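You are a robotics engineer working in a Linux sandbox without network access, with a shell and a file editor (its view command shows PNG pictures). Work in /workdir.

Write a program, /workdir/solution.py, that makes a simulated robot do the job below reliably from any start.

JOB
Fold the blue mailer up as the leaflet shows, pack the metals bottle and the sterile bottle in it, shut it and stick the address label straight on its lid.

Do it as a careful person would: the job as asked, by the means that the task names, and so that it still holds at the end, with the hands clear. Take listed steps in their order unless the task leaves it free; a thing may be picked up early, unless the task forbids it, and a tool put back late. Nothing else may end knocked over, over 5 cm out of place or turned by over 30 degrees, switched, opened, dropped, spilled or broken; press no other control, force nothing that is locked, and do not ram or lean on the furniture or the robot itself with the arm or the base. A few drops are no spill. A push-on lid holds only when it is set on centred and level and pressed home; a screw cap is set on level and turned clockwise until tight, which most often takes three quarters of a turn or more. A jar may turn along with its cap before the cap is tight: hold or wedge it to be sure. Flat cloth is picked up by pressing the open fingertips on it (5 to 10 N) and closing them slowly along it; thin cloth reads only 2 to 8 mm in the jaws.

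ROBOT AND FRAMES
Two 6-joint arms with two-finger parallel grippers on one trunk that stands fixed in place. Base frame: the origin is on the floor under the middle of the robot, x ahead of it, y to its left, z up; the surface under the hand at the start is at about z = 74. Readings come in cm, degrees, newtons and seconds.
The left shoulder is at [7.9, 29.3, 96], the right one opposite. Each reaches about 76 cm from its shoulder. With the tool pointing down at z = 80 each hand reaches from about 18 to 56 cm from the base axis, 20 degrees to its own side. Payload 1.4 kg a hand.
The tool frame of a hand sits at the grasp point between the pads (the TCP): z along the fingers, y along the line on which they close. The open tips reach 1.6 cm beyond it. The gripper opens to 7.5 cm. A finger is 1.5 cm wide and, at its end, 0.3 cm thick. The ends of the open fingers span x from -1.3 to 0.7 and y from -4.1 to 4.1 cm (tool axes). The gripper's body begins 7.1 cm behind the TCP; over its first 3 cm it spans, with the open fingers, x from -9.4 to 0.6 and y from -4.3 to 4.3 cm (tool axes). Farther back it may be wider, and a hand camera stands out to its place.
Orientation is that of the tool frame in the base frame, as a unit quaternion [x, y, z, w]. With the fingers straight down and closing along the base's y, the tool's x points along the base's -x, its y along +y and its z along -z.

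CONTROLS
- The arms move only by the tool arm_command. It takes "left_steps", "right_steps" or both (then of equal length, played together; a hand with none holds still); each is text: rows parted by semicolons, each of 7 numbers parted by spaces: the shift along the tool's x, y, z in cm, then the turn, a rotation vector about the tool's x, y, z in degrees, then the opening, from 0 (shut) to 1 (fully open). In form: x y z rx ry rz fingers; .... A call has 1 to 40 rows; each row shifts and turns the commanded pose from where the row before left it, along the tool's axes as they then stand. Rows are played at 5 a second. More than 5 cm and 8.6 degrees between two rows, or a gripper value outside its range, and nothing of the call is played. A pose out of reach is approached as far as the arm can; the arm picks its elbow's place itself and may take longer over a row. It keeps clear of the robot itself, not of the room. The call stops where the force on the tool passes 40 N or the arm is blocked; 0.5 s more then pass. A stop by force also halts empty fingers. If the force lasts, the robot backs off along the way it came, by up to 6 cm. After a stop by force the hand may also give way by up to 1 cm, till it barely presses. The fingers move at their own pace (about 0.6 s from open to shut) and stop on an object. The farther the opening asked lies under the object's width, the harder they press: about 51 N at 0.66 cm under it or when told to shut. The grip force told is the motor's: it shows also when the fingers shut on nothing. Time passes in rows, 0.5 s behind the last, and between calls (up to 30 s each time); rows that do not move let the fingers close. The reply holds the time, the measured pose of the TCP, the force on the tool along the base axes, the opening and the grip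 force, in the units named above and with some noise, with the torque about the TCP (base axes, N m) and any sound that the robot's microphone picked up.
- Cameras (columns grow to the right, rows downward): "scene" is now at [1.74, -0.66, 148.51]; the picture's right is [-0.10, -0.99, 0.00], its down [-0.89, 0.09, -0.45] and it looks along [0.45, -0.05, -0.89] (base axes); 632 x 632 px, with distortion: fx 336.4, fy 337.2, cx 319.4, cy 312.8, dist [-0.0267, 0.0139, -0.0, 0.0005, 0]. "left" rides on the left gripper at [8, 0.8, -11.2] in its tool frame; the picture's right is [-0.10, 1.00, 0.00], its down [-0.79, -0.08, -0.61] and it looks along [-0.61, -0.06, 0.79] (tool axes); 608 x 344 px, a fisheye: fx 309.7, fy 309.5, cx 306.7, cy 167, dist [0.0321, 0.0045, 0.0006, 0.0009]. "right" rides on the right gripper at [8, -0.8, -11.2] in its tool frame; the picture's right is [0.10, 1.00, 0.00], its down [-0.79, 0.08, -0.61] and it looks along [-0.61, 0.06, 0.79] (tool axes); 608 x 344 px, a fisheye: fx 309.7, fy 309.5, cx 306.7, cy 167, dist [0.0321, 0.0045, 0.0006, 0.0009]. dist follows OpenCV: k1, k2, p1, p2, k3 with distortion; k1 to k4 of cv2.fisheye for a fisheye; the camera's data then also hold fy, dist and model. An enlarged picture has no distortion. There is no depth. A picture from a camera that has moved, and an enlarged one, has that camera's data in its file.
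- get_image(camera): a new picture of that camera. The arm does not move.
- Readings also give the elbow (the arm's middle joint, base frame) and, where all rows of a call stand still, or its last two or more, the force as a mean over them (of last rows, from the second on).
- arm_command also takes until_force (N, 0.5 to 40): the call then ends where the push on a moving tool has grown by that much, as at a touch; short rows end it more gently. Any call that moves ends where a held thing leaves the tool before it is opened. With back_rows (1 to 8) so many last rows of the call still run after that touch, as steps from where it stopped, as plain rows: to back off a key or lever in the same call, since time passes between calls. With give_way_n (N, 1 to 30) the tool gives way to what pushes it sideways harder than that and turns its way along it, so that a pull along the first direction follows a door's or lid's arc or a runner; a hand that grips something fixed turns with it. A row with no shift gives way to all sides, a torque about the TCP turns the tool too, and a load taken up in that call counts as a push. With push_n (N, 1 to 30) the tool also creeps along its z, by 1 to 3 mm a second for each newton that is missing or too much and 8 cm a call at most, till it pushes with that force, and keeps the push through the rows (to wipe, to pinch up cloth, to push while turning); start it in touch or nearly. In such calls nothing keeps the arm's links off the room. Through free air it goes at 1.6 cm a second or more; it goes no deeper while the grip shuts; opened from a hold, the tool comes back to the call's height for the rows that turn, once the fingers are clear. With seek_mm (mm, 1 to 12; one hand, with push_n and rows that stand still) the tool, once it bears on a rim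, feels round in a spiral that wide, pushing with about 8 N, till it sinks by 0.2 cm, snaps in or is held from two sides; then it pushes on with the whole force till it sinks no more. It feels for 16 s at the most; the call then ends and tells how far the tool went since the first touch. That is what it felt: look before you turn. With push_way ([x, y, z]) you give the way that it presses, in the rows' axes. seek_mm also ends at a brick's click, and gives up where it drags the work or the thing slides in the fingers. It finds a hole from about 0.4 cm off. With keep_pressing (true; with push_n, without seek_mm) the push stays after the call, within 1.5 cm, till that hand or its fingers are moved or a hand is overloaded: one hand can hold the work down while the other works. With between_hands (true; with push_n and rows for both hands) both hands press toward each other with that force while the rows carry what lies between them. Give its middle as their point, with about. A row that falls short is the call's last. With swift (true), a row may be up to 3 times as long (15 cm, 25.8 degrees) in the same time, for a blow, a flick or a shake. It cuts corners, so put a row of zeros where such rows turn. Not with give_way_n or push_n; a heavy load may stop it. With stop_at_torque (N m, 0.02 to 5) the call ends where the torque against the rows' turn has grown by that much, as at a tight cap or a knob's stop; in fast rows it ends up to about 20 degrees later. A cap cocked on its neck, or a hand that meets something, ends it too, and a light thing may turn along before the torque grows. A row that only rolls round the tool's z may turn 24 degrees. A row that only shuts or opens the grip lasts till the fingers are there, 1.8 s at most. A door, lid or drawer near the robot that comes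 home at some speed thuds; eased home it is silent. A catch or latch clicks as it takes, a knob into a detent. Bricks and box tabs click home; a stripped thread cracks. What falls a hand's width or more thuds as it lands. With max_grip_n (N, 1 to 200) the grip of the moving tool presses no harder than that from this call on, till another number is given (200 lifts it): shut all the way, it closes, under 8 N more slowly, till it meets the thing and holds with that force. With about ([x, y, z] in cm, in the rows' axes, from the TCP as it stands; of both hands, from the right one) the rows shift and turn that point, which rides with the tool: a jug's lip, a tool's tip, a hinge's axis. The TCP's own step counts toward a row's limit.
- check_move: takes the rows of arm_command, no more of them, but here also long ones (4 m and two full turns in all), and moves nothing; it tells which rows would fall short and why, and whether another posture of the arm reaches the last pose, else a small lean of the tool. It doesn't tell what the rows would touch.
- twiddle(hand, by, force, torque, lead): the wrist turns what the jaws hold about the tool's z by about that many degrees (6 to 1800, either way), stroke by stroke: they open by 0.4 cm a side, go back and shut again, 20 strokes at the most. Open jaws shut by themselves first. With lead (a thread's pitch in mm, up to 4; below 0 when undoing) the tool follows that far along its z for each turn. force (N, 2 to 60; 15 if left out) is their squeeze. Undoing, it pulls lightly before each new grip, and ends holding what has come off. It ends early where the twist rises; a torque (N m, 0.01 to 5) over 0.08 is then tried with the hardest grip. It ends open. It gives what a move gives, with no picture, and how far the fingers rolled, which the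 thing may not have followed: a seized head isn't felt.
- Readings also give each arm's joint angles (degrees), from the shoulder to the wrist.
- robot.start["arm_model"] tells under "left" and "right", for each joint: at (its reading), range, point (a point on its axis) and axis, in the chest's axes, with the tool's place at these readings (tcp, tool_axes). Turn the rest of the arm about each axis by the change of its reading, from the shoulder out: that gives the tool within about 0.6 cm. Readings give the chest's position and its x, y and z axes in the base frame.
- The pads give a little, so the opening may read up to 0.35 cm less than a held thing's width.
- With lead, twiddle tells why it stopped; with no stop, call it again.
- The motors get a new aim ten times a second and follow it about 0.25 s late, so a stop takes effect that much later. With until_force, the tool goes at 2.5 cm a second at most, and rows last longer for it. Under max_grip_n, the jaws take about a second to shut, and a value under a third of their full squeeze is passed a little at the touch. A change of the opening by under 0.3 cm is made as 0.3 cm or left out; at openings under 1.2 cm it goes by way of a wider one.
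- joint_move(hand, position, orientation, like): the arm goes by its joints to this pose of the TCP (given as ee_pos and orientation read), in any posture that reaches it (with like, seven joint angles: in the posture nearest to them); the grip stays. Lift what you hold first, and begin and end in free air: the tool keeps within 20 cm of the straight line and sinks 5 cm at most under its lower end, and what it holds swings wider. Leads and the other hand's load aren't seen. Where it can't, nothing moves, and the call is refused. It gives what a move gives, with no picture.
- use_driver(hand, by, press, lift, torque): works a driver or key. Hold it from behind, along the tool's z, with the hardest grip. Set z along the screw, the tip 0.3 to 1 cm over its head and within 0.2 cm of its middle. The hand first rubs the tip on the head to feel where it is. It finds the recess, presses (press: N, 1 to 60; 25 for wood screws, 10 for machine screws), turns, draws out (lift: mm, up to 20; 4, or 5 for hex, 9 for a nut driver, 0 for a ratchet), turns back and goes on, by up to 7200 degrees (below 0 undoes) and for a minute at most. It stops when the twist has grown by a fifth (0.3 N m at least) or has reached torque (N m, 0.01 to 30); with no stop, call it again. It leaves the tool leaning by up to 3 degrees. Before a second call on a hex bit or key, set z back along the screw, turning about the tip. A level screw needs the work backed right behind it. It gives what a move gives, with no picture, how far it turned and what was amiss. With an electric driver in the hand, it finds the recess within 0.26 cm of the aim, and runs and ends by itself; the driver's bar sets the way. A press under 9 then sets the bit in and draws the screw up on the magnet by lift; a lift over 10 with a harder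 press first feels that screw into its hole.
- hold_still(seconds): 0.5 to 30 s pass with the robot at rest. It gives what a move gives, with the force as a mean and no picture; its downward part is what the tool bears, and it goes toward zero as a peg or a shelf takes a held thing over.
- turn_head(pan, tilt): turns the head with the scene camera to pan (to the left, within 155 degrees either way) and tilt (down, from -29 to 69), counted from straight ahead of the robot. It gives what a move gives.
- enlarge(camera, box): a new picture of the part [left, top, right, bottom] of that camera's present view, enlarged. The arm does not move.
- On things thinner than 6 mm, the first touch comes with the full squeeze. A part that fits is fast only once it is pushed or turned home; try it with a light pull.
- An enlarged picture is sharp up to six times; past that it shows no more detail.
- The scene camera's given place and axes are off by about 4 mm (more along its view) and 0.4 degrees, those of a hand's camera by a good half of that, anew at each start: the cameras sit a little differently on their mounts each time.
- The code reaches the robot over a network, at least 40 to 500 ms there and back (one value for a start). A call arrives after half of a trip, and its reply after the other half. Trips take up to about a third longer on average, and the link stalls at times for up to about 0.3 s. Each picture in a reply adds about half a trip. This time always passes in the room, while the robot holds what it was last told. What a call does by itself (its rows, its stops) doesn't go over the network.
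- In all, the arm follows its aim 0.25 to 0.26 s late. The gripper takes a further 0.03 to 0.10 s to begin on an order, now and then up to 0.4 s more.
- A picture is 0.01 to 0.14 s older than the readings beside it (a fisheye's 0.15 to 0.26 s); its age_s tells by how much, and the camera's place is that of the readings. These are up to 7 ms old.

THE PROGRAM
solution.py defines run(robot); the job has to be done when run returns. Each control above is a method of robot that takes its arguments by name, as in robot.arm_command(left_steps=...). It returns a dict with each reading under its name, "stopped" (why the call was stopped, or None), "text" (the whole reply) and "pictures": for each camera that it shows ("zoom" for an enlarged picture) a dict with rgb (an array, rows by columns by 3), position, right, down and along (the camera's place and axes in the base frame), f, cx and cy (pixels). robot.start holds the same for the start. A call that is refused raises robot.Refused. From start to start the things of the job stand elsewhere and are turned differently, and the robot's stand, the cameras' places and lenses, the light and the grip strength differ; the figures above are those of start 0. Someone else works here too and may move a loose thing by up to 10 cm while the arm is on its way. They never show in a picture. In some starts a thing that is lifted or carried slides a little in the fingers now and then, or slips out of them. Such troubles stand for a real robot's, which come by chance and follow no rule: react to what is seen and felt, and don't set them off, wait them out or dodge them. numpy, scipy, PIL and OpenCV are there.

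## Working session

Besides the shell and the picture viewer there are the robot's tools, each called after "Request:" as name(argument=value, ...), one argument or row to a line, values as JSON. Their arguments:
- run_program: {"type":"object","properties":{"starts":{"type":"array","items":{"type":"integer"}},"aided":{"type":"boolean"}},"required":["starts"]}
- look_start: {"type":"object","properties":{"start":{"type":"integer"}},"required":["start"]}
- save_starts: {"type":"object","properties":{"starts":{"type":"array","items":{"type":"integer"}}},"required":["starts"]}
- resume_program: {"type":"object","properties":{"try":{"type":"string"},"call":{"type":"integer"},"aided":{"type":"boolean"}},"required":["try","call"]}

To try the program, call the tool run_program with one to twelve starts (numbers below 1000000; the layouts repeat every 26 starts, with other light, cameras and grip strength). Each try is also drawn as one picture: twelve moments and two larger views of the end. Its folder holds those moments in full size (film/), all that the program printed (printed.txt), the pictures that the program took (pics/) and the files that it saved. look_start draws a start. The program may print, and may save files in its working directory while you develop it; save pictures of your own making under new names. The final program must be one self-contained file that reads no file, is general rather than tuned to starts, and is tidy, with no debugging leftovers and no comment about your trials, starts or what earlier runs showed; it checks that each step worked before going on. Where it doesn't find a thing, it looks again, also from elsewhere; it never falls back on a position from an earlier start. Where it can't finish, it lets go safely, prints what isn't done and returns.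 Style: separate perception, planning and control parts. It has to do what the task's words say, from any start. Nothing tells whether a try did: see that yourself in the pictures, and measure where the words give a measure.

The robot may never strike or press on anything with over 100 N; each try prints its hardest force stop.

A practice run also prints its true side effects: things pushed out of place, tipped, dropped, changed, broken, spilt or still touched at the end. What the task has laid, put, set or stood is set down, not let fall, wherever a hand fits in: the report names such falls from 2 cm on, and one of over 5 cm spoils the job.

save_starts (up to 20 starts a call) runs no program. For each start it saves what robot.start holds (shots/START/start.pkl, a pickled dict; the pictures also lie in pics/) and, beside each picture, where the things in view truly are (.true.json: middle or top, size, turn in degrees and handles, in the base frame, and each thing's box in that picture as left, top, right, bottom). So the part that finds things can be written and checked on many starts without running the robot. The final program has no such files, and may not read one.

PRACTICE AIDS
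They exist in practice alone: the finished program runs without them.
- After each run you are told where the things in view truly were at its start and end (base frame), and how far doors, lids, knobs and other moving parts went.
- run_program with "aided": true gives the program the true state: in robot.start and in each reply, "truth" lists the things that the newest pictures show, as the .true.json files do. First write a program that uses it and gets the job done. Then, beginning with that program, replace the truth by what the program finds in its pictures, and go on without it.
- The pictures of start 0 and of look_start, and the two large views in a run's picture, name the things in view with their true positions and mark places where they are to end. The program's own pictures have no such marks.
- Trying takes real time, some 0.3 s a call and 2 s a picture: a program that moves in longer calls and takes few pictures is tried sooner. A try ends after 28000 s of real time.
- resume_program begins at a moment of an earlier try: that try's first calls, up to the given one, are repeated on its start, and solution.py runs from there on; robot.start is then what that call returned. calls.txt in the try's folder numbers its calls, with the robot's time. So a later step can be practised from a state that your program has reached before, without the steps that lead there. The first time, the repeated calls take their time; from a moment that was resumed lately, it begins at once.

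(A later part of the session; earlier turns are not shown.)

Request:
run_program(
  starts=[107,108,109,111,112,114,117,118],
  aided=true,
)

```text
start 107: the program ran to its end; ended at 505 s after 236 calls; force stops 0; side effects: none; picture: runs/127_start107/film.png
truly, at the start (base frame, cm): blue mailer middle [46.2, -5.0, 74.1], turned 95.0 degrees; metals bottle middle [33.2, 21.1, 75.7], turned -41.0 degrees; blue mailer inside top [45.8, -5.0, 74.2], turned 95.0 degrees; sterile bottle middle [43.4, 32.2, 75.7], turned 148.0 degrees; address label middle [32.9, -32.7, 81.5], turned -109.0 degrees; blue mailer right lid wing middle [29.7, 4.2, 74.1], turned to 0.0 degrees (shut 90.0, open 0.0); blue mailer left lid wing middle [31.5, -16.9, 74.1], turned to 0.0 degrees (shut 90.0, open 0.0); blue mailer right back ear middle [37.6, 6.0, 74.1], turned to 0.0 degrees (shut 90.0, open 0.0); blue mailer lid middle [30.8, -6.3, 74.1], turned to -0.0 degrees (shut 90.0, open 0.0); blue mailer left back ear middle [39.6, -17.2, 74.1], turned to 0.0 degrees (shut 90.0, open 0.0); blue mailer tuck flap middle [23.5, -6.9, 74.1], turned to -0.0 degrees (shut 90.0, open 0.0); blue mailer back wall middle [38.5, -5.6, 74.1], turned to -0.0 degrees (shut 90.0, open 0.0); label feeder middle [37.0, -34.1, 77.7], turned -109.0 degrees; blue mailer right wall top middle [45.0, 9.8, 74.1], turned to 0.0 degrees (shut 90.0, open 0.0); blue mailer right inner wall middle [44.7, 12.5, 74.1], turned to 0.0 degrees (shut 90.0, open 0.0); blue mailer left outer wall middle [47.3, -17.0, 74.1], turned to 0.0 degrees (shut 90.0, open 0.0)
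truly, at the end (base frame, cm): blue mailer middle [39.1, -5.8, 77.9], turned -90.0 degrees; metals bottle middle [44.6, 51.7, 75.7], turned -90.0 degrees; blue mailer inside top [39.5, -5.8, 77.6], turned -90.0 degrees; sterile bottle middle [43.4, 32.2, 75.7], turned 148.0 degrees; address label middle [32.9, -32.7, 81.5], turned -109.0 degrees; label feeder middle [37.0, -34.1, 77.7], turned -109.0 degrees; blue mailer right front ear middle [34.1, -17.5, 83.6], turned to 0.3 degrees (shut 90.0, open 0.0); blue mailer right inner wall middle [39.3, -23.3, 77.9], turned to -0.0 degrees (shut 90.0, open 0.0); blue mailer right wall top middle [39.2, -20.6, 77.9], turned to 0.5 degrees (shut 90.0, open 0.0); blue mailer right outer wall middle [39.2, -17.9, 77.9], turned to 0.5 degrees (shut 90.0, open 0.0); blue mailer left inner wall middle [39.1, 11.7, 78.0], turned to 0.2 degrees (shut 90.0, open 0.0); blue mailer left front ear middle [34.0, 5.8, 83.6], turned to 1.1 degrees (shut 90.0, open 0.0); blue mailer front wall middle [34.0, -5.8, 83.7], turned to 10.7 degrees (shut 90.0, open 0.0); blue mailer right back ear middle [45.2, -17.4, 74.1], turned to 0.2 degrees (shut 90.0, open 0.0); blue mailer left wall top middle [39.1, 9.0, 77.9], turned to 1.0 degrees (shut 90.0, open 0.0); blue mailer left outer wall middle [39.1, 6.3, 77.9], turned to 0.5 degrees (shut 90.0, open 0.0)
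truly, parts that move: blue mailer right lid wing turns from 90 (shut) to 0 (open) degrees: 0 at the start, 0 to 0.4 on the way, 0.4 at the end; blue mailer left lid wing turns from 90 (shut) to 0 (open) degrees: 0 at the start, 0 to 41.2 on the way, 19.4 at the end; blue mailer right back ear turns from 90 (shut) to 0 (open) degrees: 0 at the start, 0 to 0.3 on the way, 0.2 at the end; blue mailer lid turns from 90 (shut) to 0 (open) degrees: -0 at the start, -6.1 to 7.6 on the way, 0.1 at the end; blue mailer left back ear turns from 90 (shut) to 0 (open) degrees: 0 at the start, -0.1 to 55.2 on the way, 21.7 at the end; blue mailer tuck flap turns from 90 (shut) to 0 (open) degrees: -0 at the start, -0 to 0.3 on the way, 0.2 at the end; blue mailer back wall turns from 90 (shut) to 0 (open) degrees: -0 at the start, -0.1 to 104.4 on the way, 45.2 at the end; blue mailer right wall top turns from 90 (shut) to 0 (open) degrees: 0 at the start, 0 to 0.7 on the way, 0.5 at the end
GAVE UP 3 raising the front and back walls #236 the mailer does not look as it should

start 108: the program ran to its end; ended at 1383 s after 679 calls; force stops 0; side effects: none; picture: runs/127_start108/film.png
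truly, at the start (base frame, cm): blue mailer middle [49.1, -1.5, 74.1], turned -63.0 degrees; metals bottle middle [40.4, 31.6, 75.7], turned -50.0 degrees; blue mailer inside top [49.5, -1.3, 74.2], turned -63.0 degrees; sterile bottle middle [60.6, 31.9, 75.7], turned -68.0 degrees; address label middle [36.5, -35.7, 81.5], turned -75.0 degrees; blue mailer left inner wall middle [41.1, 14.1, 74.1], turned to 0.0 degrees (shut 90.0, open 0.0); blue mailer left wall top middle [42.3, 11.7, 74.1], turned to -0.0 degrees (shut 90.0, open 0.0); blue mailer left outer wall middle [43.6, 9.3, 74.1], turned to 0.0 degrees (shut 90.0, open 0.0); blue mailer left front ear middle [37.0, 5.4, 74.1], turned to -0.0 degrees (shut 90.0, open 0.0); blue mailer left back ear middle [50.6, 12.4, 74.1], turned to 0.0 degrees (shut 90.0, open 0.0); blue mailer left lid wing middle [58.2, 15.1, 74.1], turned to 0.0 degrees (shut 90.0, open 0.0); blue mailer front wall middle [42.2, -5.0, 74.1], turned to 0.0 degrees (shut 90.0, open 0.0); blue mailer back wall middle [56.1, 2.1, 74.1], turned to 0.0 degrees (shut 90.0, open 0.0); blue mailer right front ear middle [47.6, -15.3, 74.1], turned to -0.0 degrees (shut 90.0, open 0.0); label feeder middle [40.6, -34.6, 77.7], turned -75.0 degrees; blue mailer lid middle [62.9, 5.6, 74.1], turned to 0.0 degrees (shut 90.0, open 0.0)
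truly, at the end (base frame, cm): blue mailer middle [43.1, 5.1, 74.1], turned -88.0 degrees; metals bottle middle [44.6, 8.0, 75.9], turned -90.0 degrees; sterile bottle middle [44.6, 2.4, 75.9], turned -88.0 degrees; address label middle [44.7, 3.1, 79.1], turned -88.0 degrees; label feeder middle [40.6, -34.6, 77.7], turned -75.0 degrees; blue mailer left wall top middle [42.9, 14.5, 79.1], turned to 85.2 degrees (shut 90.0, open 0.0); blue mailer left front ear middle [39.8, 14.4, 76.5], turned to 89.5 degrees (shut 90.0, open 0.0); blue mailer left outer wall middle [42.9, 14.7, 76.6], turned to 89.5 degrees (shut 90.0, open 0.0); blue mailer left inner wall middle [42.9, 14.2, 76.7], turned to 94.0 degrees (shut 90.0, open 0.0); blue mailer left lid wing middle [42.8, 13.5, 77.1], turned to 101.0 degrees (shut 90.0, open 0.0); blue mailer front wall middle [37.8, 4.9, 76.6], turned to 89.3 degrees (shut 90.0, open 0.0); blue mailer tuck flap middle [38.0, 4.9, 76.5], turned to 88.4 degrees (shut 90.0, open 0.0); blue mailer lid middle [43.1, 5.1, 78.9], turned to 91.1 degrees (shut 90.0, open 0.0)
truly, parts that move: blue mailer left inner wall turns from 90 (shut) to 0 (open) degrees: 0 at the start, 0 to 95 on the way, 94 at the end; blue mailer left wall top turns from 90 (shut) to 0 (open) degrees: -0 at the start, -1.2 to 103.3 on the way, 85.2 at the end; blue mailer left outer wall turns from 90 (shut) to 0 (open) degrees: 0 at the start, -6.7 to 90.5 on the way, 89.5 at the end; blue mailer left front ear turns from 90 (shut) to 0 (open) degrees: -0 at the start, -63.8 to 156.3 on the way, 89.5 at the end; blue mailer left back ear turns from 90 (shut) to 0 (open) degrees: 0 at the start, -34.7 to 142.1 on the way, 89.5 at the end; blue mailer left lid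 wing turns from 90 (shut) to 0 (open) degrees: 0 at the start, -2.2 to 172 on the way, 101 at the end; blue mailer front wall turns from 90 (shut) to 0 (open) degrees: 0 at the start, 0 to 160.1 on the way, 89.3 at the end; blue mailer back wall turns from 90 (shut) to 0 (open) degrees: 0 at the start, -0.2 to 155.4 on the way, 91.2 at the end
THROUGH #679

start 109: the program ran to its end; ended at 1497 s after 735 calls; force stops 0; side effects: none; picture: runs/127_start109/film.png
truly, at the start (base frame, cm): blue mailer middle [44.2, -9.9, 74.1], turned 21.0 degrees; metals bottle middle [63.3, 6.9, 75.7], turned 6.0 degrees; blue mailer inside top [44.1, -9.5, 74.2], turned 21.0 degrees; sterile bottle middle [50.4, 18.4, 75.7], turned 141.0 degrees; address label middle [41.7, -38.7, 81.5], turned -121.0 degrees; blue mailer left front ear middle [36.2, -21.2, 74.1], turned to -0.0 degrees (shut 90.0, open 0.0); blue mailer left outer wall middle [32.9, -14.3, 74.1], turned to -0.0 degrees (shut 90.0, open 0.0); blue mailer left wall top middle [30.4, -15.3, 74.1], turned to 0.0 degrees (shut 90.0, open 0.0); blue mailer left inner wall middle [27.9, -16.3, 74.1], turned to 0.0 degrees (shut 90.0, open 0.0); blue mailer front wall middle [47.0, -17.1, 74.1], turned to 0.0 degrees (shut 90.0, open 0.0); blue mailer left back ear middle [30.6, -7.0, 74.1], turned to 0.0 degrees (shut 90.0, open 0.0); blue mailer left lid wing middle [28.6, 0.9, 74.1], turned to 0.0 degrees (shut 90.0, open 0.0); blue mailer tuck flap middle [35.9, 11.4, 74.1], turned to -0.0 degrees (shut 90.0, open 0.0); blue mailer lid middle [38.6, 4.5, 74.1], turned to -0.0 degrees (shut 90.0, open 0.0); blue mailer back wall middle [41.4, -2.6, 74.1], turned to -0.0 degrees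 (shut 90.0, open 0.0); label feeder middle [45.3, -40.9, 77.7], turned -121.0 degrees
truly, at the end (base frame, cm): blue mailer middle [41.7, 7.8, 74.1], turned -90.0 degrees; metals bottle middle [41.9, 10.7, 75.9], turned 90.0 degrees; address label middle [41.8, 5.4, 79.0], turned -91.0 degrees; blue mailer right wall top middle [41.7, -1.6, 79.1], turned to 87.0 degrees (shut 90.0, open 0.0); blue mailer left wall top middle [41.8, 17.2, 79.1], turned to 84.7 degrees (shut 90.0, open 0.0); blue mailer right front ear middle [38.6, -1.5, 76.5], turned to 89.5 degrees (shut 90.0, open 0.0); blue mailer left front ear middle [38.7, 17.2, 76.5], turned to 89.5 degrees (shut 90.0, open 0.0); blue mailer right outer wall middle [41.7, -1.8, 76.6], turned to 89.5 degrees (shut 90.0, open 0.0); blue mailer right inner wall middle [41.7, -1.3, 76.7], turned to 92.2 degrees (shut 90.0, open 0.0); blue mailer right lid wing middle [41.5, -0.8, 77.1], turned to 92.4 degrees (shut 90.0, open 0.0); blue mailer left outer wall middle [41.8, 17.4, 76.6], turned to 89.5 degrees (shut 90.0, open 0.0); blue mailer left inner wall middle [41.8, 16.9, 76.7], turned to 94.5 degrees (shut 90.0, open 0.0); blue mailer left lid wing middle [41.6, 16.2, 77.1], turned to 102.0 degrees (shut 90.0, open 0.0); label feeder middle [45.3, -40.9, 77.7], turned -121.0 degrees; blue mailer lid middle [41.7, 7.8, 78.9], turned to 91.1 degrees (shut 90.0, open 0.0); blue mailer front wall middle [36.4, 7.9, 76.6], turned to 89.3 degrees (shut 90.0, open 0.0)
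truly, parts that move: blue mailer left front ear turns from 90 (shut) to 0 (open) degrees: -0 at the start, -40 to 142.2 on the way, 89.5 at the end; blue mailer left outer wall turns from 90 (shut) to 0 (open) degrees: -0 at the start, -5 to 90.6 on the way, 89.5 at the end; blue mailer left wall top turns from 90 (shut) to 0 (open) degrees: 0 at the start, -0.2 to 87.2 on the way, 84.7 at the end; blue mailer left inner wall turns from 90 (shut) to 0 (open) degrees: 0 at the start, 0 to 127 on the way, 94.5 at the end; blue mailer front wall turns from 90 (shut) to 0 (open) degrees: 0 at the start, 0 to 152.5 on the way, 89.3 at the end; blue mailer left back ear turns from 90 (shut) to 0 (open) degrees: 0 at the start, -32.7 to 139.8 on the way, 89.5 at the end; blue mailer left lid wing turns from 90 (shut) to 0 (open) degrees: 0 at the start, 0 to 172 on the way, 102 at the end; blue mailer tuck flap turns from 90 (shut) to 0 (open) degrees: -0 at the start, -1.2 to 115.2 on the way, 88.4 at the end
THROUGH #735

start 111: the program ran to its end; ended at 1497 s after 595 calls; force stops 0; side effects: none; picture: runs/127_start111/film.png
truly, at the start (base frame, cm): blue mailer middle [38.0, 18.2, 74.1], turned -117.0 degrees; metals bottle middle [38.1, 41.3, 75.7], turned 1.0 degrees; blue mailer inside top [38.4, 18.0, 74.2], turned -117.0 degrees; sterile bottle middle [58.5, 34.8, 75.7], turned -59.0 degrees; address label middle [61.0, -19.4, 81.5], turned -125.0 degrees; blue mailer right inner wall middle [30.0, 2.6, 74.1], turned to 0.0 degrees (shut 90.0, open 0.0); blue mailer left front ear middle [36.5, 32.0, 74.1], turned to -0.0 degrees (shut 90.0, open 0.0); blue mailer right wall top middle [31.2, 5.0, 74.1], turned to 0.0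 degrees (shut 90.0, open 0.0); blue mailer right outer wall middle [32.5, 7.4, 74.1], turned to 0.0 degrees (shut 90.0, open 0.0); blue mailer left inner wall middle [46.0, 33.8, 74.1], turned to 0.0 degrees (shut 90.0, open 0.0); blue mailer left wall top middle [44.8, 31.4, 74.1], turned to 0.0 degrees (shut 90.0, open 0.0); blue mailer right front ear middle [25.9, 11.3, 74.1], turned to -0.0 degrees (shut 90.0, open 0.0); blue mailer left outer wall middle [43.5, 28.9, 74.1], turned to 0.0 degrees (shut 90.0, open 0.0); blue mailer right back ear middle [39.5, 4.3, 74.1], turned to 0.0 degrees (shut 90.0, open 0.0); blue mailer front wall middle [31.1, 21.7, 74.1], turned to 0.0 degrees (shut 90.0, open 0.0); blue mailer right lid wing middle [47.1, 1.6, 74.1], turned to 0.0 degrees (shut 90.0, open 0.0)
truly, at the end (base frame, cm): blue mailer middle [42.9, 11.7, 74.1], turned -93.0 degrees; metals bottle middle [43.8, 14.2, 75.9], turned -92.0 degrees; sterile bottle middle [44.0, 8.5, 75.9], turned -91.0 degrees; address label middle [43.3, 9.6, 79.0], turned -93.0 degrees; blue mailer right wall top middle [42.5, 2.4, 79.1], turned to 95.5 degrees (shut 90.0, open 0.0); blue mailer left wall top middle [43.4, 21.1, 79.1], turned to 89.4 degrees (shut 90.0, open 0.0); blue mailer right front ear middle [39.4, 2.5, 76.5], turned to 89.5 degrees (shut 90.0, open 0.0); blue mailer left front ear middle [40.4, 21.2, 76.5], turned to 89.5 degrees (shut 90.0, open 0.0); blue mailer right outer wall middle [42.4, 2.1, 76.6], turned to 89.5 degrees (shut 90.0, open 0.0); blue mailer right inner wall middle [42.5, 2.6, 76.6], turned to 83.7 degrees (shut 90.0, open 0.0); blue mailer right lid wing middle [42.4, 3.2, 77.1], turned to 95.5 degrees (shut 90.0, open 0.0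); blue mailer left outer wall middle [43.5, 21.3, 76.6], turned to 89.5 degrees (shut 90.0, open 0.0); blue mailer left inner wall middle [43.4, 20.8, 76.7], turned to 89.7 degrees (shut 90.0, open 0.0); blue mailer left lid wing middle [43.3, 20.0, 77.1], turned to 103.2 degrees (shut 90.0, open 0.0); blue mailer right back ear middle [45.4, 2.2, 76.4], turned to 89.5 degrees (shut 90.0, open 0.0); blue mailer front wall middle [37.6, 12.0, 76.6], turned to 89.4 degrees (shut 90.0, open 0.0)
truly, parts that move: blue mailer right inner wall turns from 90 (shut) to 0 (open) degrees: 0 at the start, 0 to 109 on the way, 83.7 at the end; blue mailer left front ear turns from 90 (shut) to 0 (open) degrees: -0 at the start, -72.8 to 152.5 on the way, 89.5 at the end; blue mailer right wall top turns from 90 (shut) to 0 (open) degrees: 0 at the start, -1.2 to 101.1 on the way, 95.5 at the end; blue mailer right outer wall turns from 90 (shut) to 0 (open) degrees: 0 at the start, -0.1 to 90.5 on the way, 89.5 at the end; blue mailer left inner wall turns from 90 (shut) to 0 (open) degrees: 0 at the start, 0 to 123.2 on the way, 89.7 at the end; blue mailer left wall top turns from 90 (shut) to 0 (open) degrees: 0 at the start, -0.3 to 91.6 on the way, 89.4 at the end; blue mailer right front ear turns from 90 (shut) to 0 (open) degrees: -0 at the start, -72.8 to 153.7 on the way, 89.5 at the end; blue mailer left outer wall turns from 90 (shut) to 0 (open) degrees: 0 at the start, -4.7 to 90.6 on the way, 89.5 at the end
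THROUGH #595

start 112: the program ran to its end; ended at 1428 s after 636 calls; force stops 0; side effects: none; picture: runs/127_start112/film.png
truly, at the start (base frame, cm): blue mailer middle [42.3, -6.0, 74.1], turned -69.0 degrees; metals bottle middle [66.5, 29.2, 75.7], turned -113.0 degrees; blue mailer inside top [42.7, -5.9, 74.2], turned -69.0 degrees; sterile bottle middle [61.8, 19.5, 75.7], turned -172.0 degrees; address label middle [49.8, -34.0, 81.5], turned -73.0 degrees; blue mailer right front ear middle [39.3, -19.6, 74.1], turned to -0.0 degrees (shut 90.0, open 0.0); blue mailer front wall middle [35.0, -8.7, 74.1], turned to 0.0 degrees (shut 90.0, open 0.0); blue mailer right outer wall middle [46.6, -17.3, 74.1], turned to 0.0 degrees (shut 90.0, open 0.0); blue mailer right wall top middle [47.5, -19.9, 74.1], turned to 0.0 degrees (shut 90.0, open 0.0); blue mailer right inner wall middle [48.5, -22.4, 74.1], turned to 0.0 degrees (shut 90.0, open 0.0); blue mailer right back ear middle [53.6, -14.2, 74.1], turned to 0.0 degrees (shut 90.0, open 0.0); blue mailer left front ear middle [31.1, 2.2, 74.1], turned to -0.0 degrees (shut 90.0, open 0.0); blue mailer back wall middle [49.6, -3.3, 74.1], turned to -0.0 degrees (shut 90.0, open 0.0); label feeder middle [53.9, -32.7, 77.7], turned -73.0 degrees; blue mailer left outer wall middle [38.0, 5.3, 74.1], turned to 0.0 degrees (shut 90.0, open 0.0); blue mailer left wall top middle [37.1, 7.9, 74.1], turned to 0.0 degrees (shut 90.0, open 0.0)
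truly, at the end (base frame, cm): blue mailer middle [41.5, 7.1, 74.1], turned -92.0 degrees; metals bottle middle [43.0, 4.1, 75.9], turned -91.0 degrees; blue mailer inside top [41.9, 7.1, 74.2], turned -92.0 degrees; sterile bottle middle [42.0, 10.1, 75.9], turned -93.0 degrees; address label middle [41.2, 4.5, 79.0], turned -92.0 degrees; blue mailer left wall top middle [41.9, 16.5, 79.1], turned to 93.8 degrees (shut 90.0, open 0.0); blue mailer right wall top middle [41.2, -2.3, 79.1], turned to 85.2 degrees (shut 90.0, open 0.0); blue mailer left front ear middle [38.8, 16.6, 76.5], turned to 89.5 degrees (shut 90.0, open 0.0); blue mailer right front ear middle [38.1, -2.1, 76.5], turned to 89.5 degrees (shut 90.0, open 0.0); blue mailer left outer wall middle [41.9, 16.7, 76.6], turned to 89.5 degrees (shut 90.0, open 0.0); blue mailer right outer wall middle [41.2, -2.5, 76.6], turned to 89.5 degrees (shut 90.0, open 0.0); blue mailer left lid wing middle [41.7, 15.8, 77.1], turned to 91.8 degrees (shut 90.0, open 0.0); blue mailer left inner wall middle [41.9, 16.2, 76.6], turned to 85.3 degrees (shut 90.0, open 0.0); blue mailer right inner wall middle [41.2, -2.0, 76.7], turned to 94.0 degrees (shut 90.0, open 0.0); blue mailer right lid wing middle [41.1, -1.3, 77.1], turned to 101.4 degrees (shut 90.0, open 0.0); blue mailer right back ear middle [44.1, -2.3, 76.4], turned to 89.5 degrees (shut 90.0, open 0.0)
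truly, parts that move: blue mailer right front ear turns from 90 (shut) to 0 (open) degrees: -0 at the start, -49.5 to 158.4 on the way, 89.5 at the end; blue mailer front wall turns from 90 (shut) to 0 (open) degrees: 0 at the start, 0 to 154.7 on the way, 89.3 at the end; blue mailer right outer wall turns from 90 (shut) to 0 (open) degrees: 0 at the start, 0 to 90.6 on the way, 89.5 at the end; blue mailer right wall top turns from 90 (shut) to 0 (open) degrees: 0 at the start, 0 to 87.5 on the way, 85.2 at the end; blue mailer right inner wall turns from 90 (shut) to 0 (open) degrees: 0 at the start, 0 to 125.6 on the way, 94 at the end; blue mailer right back ear turns from 90 (shut) to 0 (open) degrees: 0 at the start, -40.7 to 148.5 on the way, 89.5 at the end; blue mailer left front ear turns from 90 (shut) to 0 (open) degrees: -0 at the start, -49.5 to 154 on the way, 89.5 at the end; blue mailer back wall turns from 90 (shut) to 0 (open) degrees: -0 at the start, -0.4 to 157.7 on the way, 91.2 at the end
THROUGH #636

start 114: the program ran to its end; ended at 1416 s after 642 calls; force stops 0; side effects: none; picture: runs/127_start114/film.png
truly, at the start (base frame, cm): blue mailer middle [45.6, 2.5, 74.1], turned -151.0 degrees; metals bottle middle [55.8, 28.7, 75.7], turned 78.0 degrees; blue mailer inside top [45.8, 2.2, 74.2], turned -151.0 degrees; sterile bottle middle [41.6, 26.9, 75.7], turned -163.0 degrees; address label middle [57.6, -40.4, 81.5], turned -97.0 degrees; blue mailer right inner wall middle [30.2, -5.9, 74.1], turned to 0.0 degrees (shut 90.0, open 0.0); blue mailer right wall top middle [32.6, -4.6, 74.1], turned to 0.0 degrees (shut 90.0, open 0.0); blue mailer right back ear middle [39.1, -9.8, 74.1], turned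 to 0.0 degrees (shut 90.0, open 0.0); blue mailer right outer wall middle [35.0, -3.3, 74.1], turned to -0.0 degrees (shut 90.0, open 0.0); blue mailer front wall middle [41.9, 9.3, 74.1], turned to 0.0 degrees (shut 90.0, open 0.0); blue mailer right lid wing middle [43.8, -16.3, 74.1], turned to 0.0 degrees (shut 90.0, open 0.0); blue mailer right front ear middle [31.7, 3.6, 74.1], turned to -0.0 degrees (shut 90.0, open 0.0); blue mailer left front ear middle [52.2, 14.8, 74.1], turned to -0.0 degrees (shut 90.0, open 0.0); blue mailer back wall middle [49.3, -4.3, 74.1], turned to -0.0 degrees (shut 90.0, open 0.0); blue mailer lid middle [53.0, -11.1, 74.1], turned to -0.0 degrees (shut 90.0, open 0.0); blue mailer left outer wall middle [56.2, 8.3, 74.1], turned to -0.0 degrees (shut 90.0, open 0.0)
truly, at the end (base frame, cm): blue mailer middle [42.0, 8.1, 74.1], turned -93.0 degrees; metals bottle middle [43.0, 10.8, 75.9], turned 88.0 degrees; address label middle [42.1, 5.6, 79.0], turned -94.0 degrees; blue mailer right wall top middle [41.5, -1.2, 79.1], turned to 86.8 degrees (shut 90.0, open 0.0); blue mailer left wall top middle [42.6, 17.5, 79.1], turned to 92.3 degrees (shut 90.0, open 0.0); blue mailer left front ear middle [39.5, 17.7, 76.5], turned to 89.5 degrees (shut 90.0, open 0.0); blue mailer right front ear middle [38.4, -1.0, 76.5], turned to 89.5 degrees (shut 90.0, open 0.0); blue mailer right outer wall middle [41.4, -1.5, 76.6], turned to 89.5 degrees (shut 90.0, open 0.0); blue mailer left outer wall middle [42.6, 17.7, 76.6], turned to 89.5 degrees (shut 90.0, open 0.0); blue mailer right inner wall middle [41.5, -0.9, 76.7], turned to 92.4 degrees (shut 90.0, open 0.0); blue mailer left lid wing middle [42.4, 16.8, 77.1], turned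 to 92.4 degrees (shut 90.0, open 0.0); blue mailer right lid wing middle [41.4, -0.2, 77.1], turned to 101.7 degrees (shut 90.0, open 0.0); blue mailer left inner wall middle [42.6, 17.2, 76.6], turned to 86.9 degrees (shut 90.0, open 0.0); blue mailer front wall middle [36.7, 8.5, 76.6], turned to 89.3 degrees (shut 90.0, open 0.0); blue mailer tuck flap middle [36.9, 8.4, 76.5], turned to 88.4 degrees (shut 90.0, open 0.0); blue mailer lid middle [42.0, 8.1, 78.9], turned to 91.1 degrees (shut 90.0, open 0.0)
truly, parts that move: blue mailer right inner wall turns from 90 (shut) to 0 (open) degrees: 0 at the start, 0 to 124.2 on the way, 92.4 at the end; blue mailer right wall top turns from 90 (shut) to 0 (open) degrees: 0 at the start, 0 to 88.7 on the way, 86.8 at the end; blue mailer right back ear turns from 90 (shut) to 0 (open) degrees: 0 at the start, -42.6 to 145 on the way, 89.5 at the end; blue mailer right outer wall turns from 90 (shut) to 0 (open) degrees: -0 at the start, -0 to 90.6 on the way, 89.5 at the end; blue mailer front wall turns from 90 (shut) to 0 (open) degrees: 0 at the start, 0 to 156.5 on the way, 89.3 at the end; blue mailer right lid wing turns from 90 (shut) to 0 (open) degrees: 0 at the start, 0 to 172 on the way, 101.7 at the end; blue mailer right front ear turns from 90 (shut) to 0 (open) degrees: -0 at the start, -56.4 to 157.7 on the way, 89.5 at the end; blue mailer left front ear turns from 90 (shut) to 0 (open) degrees: -0 at the start, -56.4 to 150.1 on the way, 89.5 at the end
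THROUGH #642

start 117: the program ran to its end; ended at 1248 s after 634 calls; force stops 0; side effects: none; picture: runs/127_start117/film.png
truly, at the start (base frame, cm): blue mailer middle [38.0, -8.0, 74.1], turned -113.0 degrees; metals bottle middle [52.8, 17.8, 75.7], turned 162.0 degrees; blue mailer inside top [38.4, -8.1, 74.2], turned -113.0 degrees; sterile bottle middle [41.1, 19.8, 75.7], turned 123.0 degrees; address label middle [41.7, -36.9, 81.5], turned -80.0 degrees; blue mailer right front ear middle [26.4, -15.6, 74.1], turned to -0.0 degrees (shut 90.0, open 0.0); blue mailer right outer wall middle [33.2, -19.1, 74.1], turned to 0.0 degrees (shut 90.0, open 0.0); blue mailer right wall top middle [32.2, -21.6, 74.1], turned to 0.0 degrees (shut 90.0, open 0.0); blue mailer right inner wall middle [31.1, -24.1, 74.1], turned to 0.0 degrees (shut 90.0, open 0.0); blue mailer front wall middle [30.9, -4.9, 74.1], turned to 0.0 degrees (shut 90.0, open 0.0); blue mailer right back ear middle [40.4, -21.7, 74.1], turned to 0.0 degrees (shut 90.0, open 0.0); blue mailer back wall middle [45.2, -11.1, 74.1], turned to -0.0 degrees (shut 90.0, open 0.0); blue mailer right lid wing middle [48.2, -23.9, 74.1], turned to 0.0 degrees (shut 90.0, open 0.0); label feeder middle [46.0, -36.1, 77.7], turned -80.0 degrees; blue mailer left front ear middle [35.7, 5.7, 74.1], turned to -0.0 degrees (shut 90.0, open 0.0); blue mailer lid middle [52.3, -14.1, 74.1], turned to -0.0 degrees (shut 90.0, open 0.0)
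truly, at the end (base frame, cm): metals bottle middle [42.9, 5.8, 75.9], turned -87.0 degrees; sterile bottle middle [42.5, 11.4, 75.9], turned 94.0 degrees; address label middle [41.7, -36.9, 81.5], turned -80.0 degrees; label feeder middle [46.0, -36.1, 77.7], turned -80.0 degrees; blue mailer left wall top middle [41.6, 18.2, 79.1], turned to 94.8 degrees (shut 90.0, open 0.0)
truly, parts that move: blue mailer right front ear turns from 90 (shut) to 0 (open) degrees: -0 at the start, -71 to 158.1 on the way, 89.5 at the end; blue mailer right outer wall turns from 90 (shut) to 0 (open) degrees: 0 at the start, -0.1 to 90.6 on the way, 89.5 at the end; blue mailer right wall top turns from 90 (shut) to 0 (open) degrees: 0 at the start, 0 to 88.4 on the way, 86.3 at the end; blue mailer right inner wall turns from 90 (shut) to 0 (open) degrees: 0 at the start, 0 to 125 on the way, 92.8 at the end; blue mailer front wall turns from 90 (shut) to 0 (open) degrees: 0 at the start, 0 to 161.1 on the way, 89.2 at the end; blue mailer right back ear turns from 90 (shut) to 0 (open) degrees: 0 at the start, -33.7 to 146.5 on the way, 89.5 at the end; blue mailer back wall turns from 90 (shut) to 0 (open) degrees: -0 at the start, -0.7 to 155.5 on the way, 90.9 at the end; blue mailer right lid wing turns from 90 (shut) to 0 (open) degrees: 0 at the start, 0 to 172 on the way, 100.2 at the end
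GAVE UP 9 sticking the label on #634 the label is not to be seen

start 118: the program ran to its end; ended at 495 s after 254 calls; force stops 0; side effects: none; picture: runs/127_start118/film.png
truly, at the start (base frame, cm): blue mailer middle [41.8, -8.9, 74.1], turned -119.0 degrees; metals bottle middle [45.3, 20.7, 75.7], turned 153.0 degrees; blue mailer inside top [42.1, -9.1, 74.2], turned -119.0 degrees; sterile bottle middle [31.6, 18.5, 75.7], turned -93.0 degrees; address label middle [38.8, -32.6, 81.5], turned -119.0 degrees; blue mailer left front ear middle [40.6, 5.0, 74.1], turned to -0.0 degrees (shut 90.0, open 0.0); blue mailer front wall middle [35.0, -5.2, 74.1], turned to 0.0 degrees (shut 90.0, open 0.0); blue mailer left outer wall middle [47.6, 1.7, 74.1], turned to 0.0 degrees (shut 90.0, open 0.0); blue mailer right front ear middle [29.5, -15.4, 74.1], turned to -0.0 degrees (shut 90.0, open 0.0); blue mailer left wall top middle [48.9, 4.1, 74.1], turned to 0.0 degrees (shut 90.0, open 0.0); blue mailer left inner wall middle [50.2, 6.5, 74.1], turned to 0.0 degrees (shut 90.0, open 0.0); blue mailer right outer wall middle [36.0, -19.5, 74.1], turned to 0.0 degrees (shut 90.0, open 0.0); blue mailer right wall top middle [34.7, -21.9, 74.1], turned to 0.0 degrees (shut 90.0, open 0.0); blue mailer right inner wall middle [33.4, -24.3, 74.1], turned to 0.0 degrees (shut 90.0, open 0.0); blue mailer right back ear middle [42.9, -22.7, 74.1], turned to 0.0 degrees (shut 90.0, open 0.0); blue mailer left back ear middle [54.1, -2.3, 74.1], turned to 0.0 degrees (shut 90.0, open 0.0)
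truly, at the end (base frame, cm): blue mailer middle [39.8, -5.4, 78.1], turned -91.0 degrees; metals bottle middle [45.2, 52.0, 75.7], turned -89.0 degrees; blue mailer inside top [40.1, -5.4, 77.8], turned -91.0 degrees; sterile bottle middle [31.6, 18.5, 75.7], turned -93.0 degrees; address label middle [38.8, -32.6, 81.5], turned -119.0 degrees; label feeder middle [42.5, -34.6, 77.7], turned -119.0 degrees; blue mailer right front ear middle [35.2, -16.9, 84.2], turned to 0.0 degrees (shut 90.0, open 0.0); blue mailer right inner wall middle [39.5, -22.9, 78.1], turned to -0.0 degrees (shut 90.0, open 0.0); blue mailer right wall top middle [39.5, -20.2, 78.1], turned to -0.1 degrees (shut 90.0, open 0.0); blue mailer right outer wall middle [39.6, -17.5, 78.1], turned to 0.5 degrees (shut 90.0, open 0.0); blue mailer left inner wall middle [40.3, 12.1, 78.2], turned to 0.4 degrees (shut 90.0, open 0.0); blue mailer left front ear middle [35.7, 6.3, 84.2], turned to 1.2 degrees (shut 90.0, open 0.0); blue mailer front wall middle [35.4, -5.3, 84.3], turned to 20.0 degrees (shut 90.0, open 0.0); blue mailer right back ear middle [45.4, -17.1, 74.1], turned to 0.0 degrees (shut 90.0, open 0.0); blue mailer left wall top middle [40.1, 9.4, 78.1], turned to 1.1 degrees (shut 90.0, open 0.0); blue mailer left outer wall middle [40.1, 6.7, 78.1], turned to 0.5 degrees (shut 90.0, open 0.0)
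truly, parts that move: blue mailer left front ear turns from 90 (shut) to 0 (open) degrees: -0 at the start, -0 to 2 on the way, 1.2 at the end; blue mailer front wall turns from 90 (shut) to 0 (open) degrees: 0 at the start, 0 to 49.3 on the way, 20 at the end; blue mailer left outer wall turns from 90 (shut) to 0 (open) degrees: 0 at the start, -2.1 to 3.3 on the way, 0.5 at the end; blue mailer right front ear turns from 90 (shut) to 0 (open) degrees: -0 at the start, -0 to 0.1 on the way, 0 at the end; blue mailer left wall top turns from 90 (shut) to 0 (open) degrees: 0 at the start, -0.2 to 2.8 on the way, 1.1 at the end; blue mailer left inner wall turns from 90 (shut) to 0 (open) degrees: 0 at the start, 0 to 0.4 on the way, 0.4 at the end; blue mailer right outer wall turns from 90 (shut) to 0 (open) degrees: 0 at the start, 0 to 0.5 on the way, 0.5 at the end; blue mailer right wall top turns from 90 (shut) to 0 (open) degrees: 0 at the start, -0.1 to 0 on the way, -0.1 at the end
GAVE UP 3 raising the front and back walls #254 the mailer does not look as it should
```

```bash
cd /workdir; ls; wc -l p/*.py; cat lg.sh; ls runs 2>/dev/null | tail -5
```

```text
D.pkl
__pycache__
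a.txt
b.sh
b.txt
cal.txt
calres.pkl
chk.py
dev.py
devtools.py
dj.sh
dt.sh
e.py
e1.py
e118.py
e119.py
e119b.py
e120.py
e2.py
e3.py
e4.py
e5.py
e6.py
e7.py
ed.py
exp
full.sh
geo.py
lay.py
ld.py
lg.sh
lk.py
m.py
mont.py
near.py
off.py
p
p_109
p_115
p_117
p_120
p_124
p_127
p_old
pics
r.sh
rect.py
runs
self.pkl
sheet.py
shots
snaps.py
solution.py
src
start0
t1.py
t10.py
t11.py
t12.py
t13.py
t14.py
t15.py
t16.py
t17.py
t18.py
t19.py
t2.py
t20.py
t21.py
t22.py
t23.py
t24.py
t25.py
t26.py
t27.py
t28.py
t3.py
t30.py
t31.py
t32.py
t33.py
t4.py
t40.py
t41.py
t42.py
t43.py
t44.py
t45.py
t46.py
t5.py
t50.py
t51.py
t52.py
t53.py
t54.py
t55.py
t56.py
t57.py
t58.py
t6.py
t7.py
t8.py
t9.py
v
v.png
   397 p/10_geometry.py
   488 p/20_perception.py
   795 p/30_planning.py
   257 p/40_control.py
    59 p/45_scene.py
   366 p/48_hands.py
   396 p/50_job.py
  2758 total
#!/bin/bash
# lg.sh run... : logs, squeezed, without the lines of single calls;  FROM=n starts at stage n
for r in "$@"; do for d in $([ -d runs/$r ] && echo runs/$r || ls -d runs/${r}_*); do echo "--- $d"; sed 's/  */ /g; s/\[ /[/g; s/\. / /g; s/\.\]/]/g; s/-0\b\([^.]\)/0\1/g' $d/log.txt | grep -v "^ [0-9]* [LR|]" | grep -v "^ aim" | sed -n "/^== ${FROM:-}/,\$p" | sed -E "s,[LR][FB]E=0\(90\) ?,,g" | cut -c1-${W:-150}; done; done
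127_start111
127_start112
127_start114
127_start117
127_start118
```

```bash
cd /workdir; FROM=2 W=190 ./lg.sh 127_start107 | tail -50
```

```text
--- runs/127_start107
== 2 checking the arms against the blank
 look#69 (34.7 -4.2 -92)d[0 0.5]+0 ov0.96 
 calibrate#70-98 left 0.55 [-0.1 -0.9 1.4 -0.9 0.5 0 ] [0.2 0.1 -0.3]
 look#100 (34.8 -4.5 -92)d[0.1 0.2]+0 ov0.98 
 calibrate#100-128 right 0.42 [0.6 -0.7 1.1 2.1 2.1 -2.6] [1.5 0.6 -0.4]
 look#130 (34.8 -4.5 -92)d[0.1 0.2]+0 ov0.98 
 done #130 t0 cpu11
== 3 raising the front and back walls
 prise#130-139 left 25
 look#142 (35.1 -4.4 -92)d[0.1 0.2]0 ov0.98 front=11?
 prise#142-151 left 36
 look#153 (35.1 -5.1 -92)d[0.1 0.1]0 ov0.98 LBE=11
 slide#153-161 2/2 -> [35 -4 -452]
 look#163 (34.9 -4.0 -93)d[0.1 0.2]+0 ov0.98 
 STOP 170 stopped in row 10 (left hand): the held thing left the tool; the commanded pose is now the measured one
 prise#163-173 left 42
 look#175 (35.0 -4.4 -93)d[0.2 0.1]+0 ov0.98 LBE=19
 prise#175-184 left 49
 look#186 (33.9 -4.6 -93)d[0.1 0.2]+0 ov0.98 back=19?
 push_round#192-210 left back 0.0
 look#214 (33.5 -4.8 -92)d[0.1 0.1]+1 ov0.98 back=54? LBE=22(26) LW=20 RBE=0
 slide#214-222 7/7 -> [44 -6 -452]
 RESET 223 right [1 3.2 -2.2 2.5 2.6 -0.3]
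 look#225 (45.0 -6.6 -69)d[5.9 -0.8]+21 ov0.56 
 look#229 (48.4 -4.1 102)d[9.3 1.7]-168 ov0.65 
 !make_room#214-229: the mailer does not look as it should
 look#232 (48.3 -4.3 104)d[9.2 1.5]-166 ov0.67 front=11(49) LFE=1(-55) RFE=0(-60)
 look#236 (48.7 -5.6 71)d[9.6 0.2]+161 ov0.66 front=11(37) LFE=1(-60) RFE=0(-53)
GAVE UP the mailer does not look as it should
```

```bash
cd /workdir; FROM=3 W=190 ./lg.sh 127_start118 | tail -40; ls runs/127_start107 | head -30; ls runs/127_start107/pics | tail
```

```text
--- runs/127_start118
== 3 raising the front and back walls
 prise#88-97 left 25
 look#100 (35.2 -5.6 -90)d[0.2 -0.2]0 ov0.98 front=9?
 prise#100-109 right 37
 look#111 (35.2 -5.6 -90)d[0.2 -0.1]0 ov0.98 front=20?
 prise#111-120 left 36
 look#122 (35.4 -5.9 -90)d[0.3 -0.2]0 ov0.98 LBE=10
 !slide#122-128: [30 -6 75] is out of reach
 !make_room#122-128: [30 -6 75] is out of reach
 look#133 (35.4 -5.9 -90)d[0.3 -0.2]0 ov0.98 LBE=10
 !slide#133-139: [30 -6 75] is out of reach
 !make_room#133-139: [30 -6 75] is out of reach
 look#144 (35.4 -5.9 -90)d[0.3 -0.2]0 ov0.98 LBE=10
 !slide#144-150: [30 -6 75] is out of reach
 !make_room#144-150: [30 -6 75] is out of reach
 look#155 (35.4 -5.9 -90)d[0.3 -0.2]0 ov0.98 LBE=10
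 !slide#155-161: [30 -6 75] is out of reach
 !make_room#155-161: [30 -6 75] is out of reach
 look#166 (35.4 -5.8 -90)d[0.3 -0.1]0 ov0.98 LBE=10
 !slide#166-172: [30 -6 75] is out of reach
 !make_room#166-172: [30 -6 75] is out of reach
 look#177 (35.4 -5.8 -90)d[0.2 -0.1]0 ov0.98 LBE=10
 prise#177-186 left 49
 look#188 (34.4 -6.0 -90)d[0 -0.2]0 ov0.98 base=19
 carry#188-200 metals left (15, 0, 0, 0) -> [45 52 -90]
 find#205 metals [46 52 -91] d [0.3 -0.4] -2
 push_round#211-229 left back 0.0
 look#233 (34.4 -6.0 -90)d[0.3 -0.2]0 ov0.98 back=57? lid=0? LBE=10 LW=20
 slide#233-241 6/6 -> [44 -4 -90]
 look#243 (46.3 -3.9 -66)d[6.5 1.5]+25 ov0.48 
 look#247 (48.0 -6.4 82)d[8.2 -1 ]+173 ov0.65 
 !make_room#233-247: the mailer does not look as it should
 look#250 (47.4 -6.4 84)d[7.6 -1 ]+175 ov0.65 front=20(29) LFE=1(-57) RFE=0(-16)
 look#254 (46.8 -6.7 86)d[7 -1.3]+177 ov0.65 front=20(34) LFE=1(-58) RFE=0(-16)
GAVE UP the mailer does not look as it should
calls.txt
film
film.png
log.txt
look0009.pkl
look0024.pkl
look0054.pkl
look0066.pkl
look0069.pkl
look0100.pkl
look0130.pkl
look0142.pkl
look0153.pkl
look0163.pkl
look0175.pkl
look0186.pkl
look0214.pkl
look0225.pkl
look0229.pkl
look0232.pkl
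look0236.pkl
pics
printed.txt
solution.py
state0009.json
state0010.json
state0011.json
state0012.json
state0024.json
state0041.json
265_scene.json
265_scene.png
266_zoom.json
266_zoom.png
269_zoom.json
269_zoom.png
272_scene.json
272_scene.png
273_zoom.json
273_zoom.png
```

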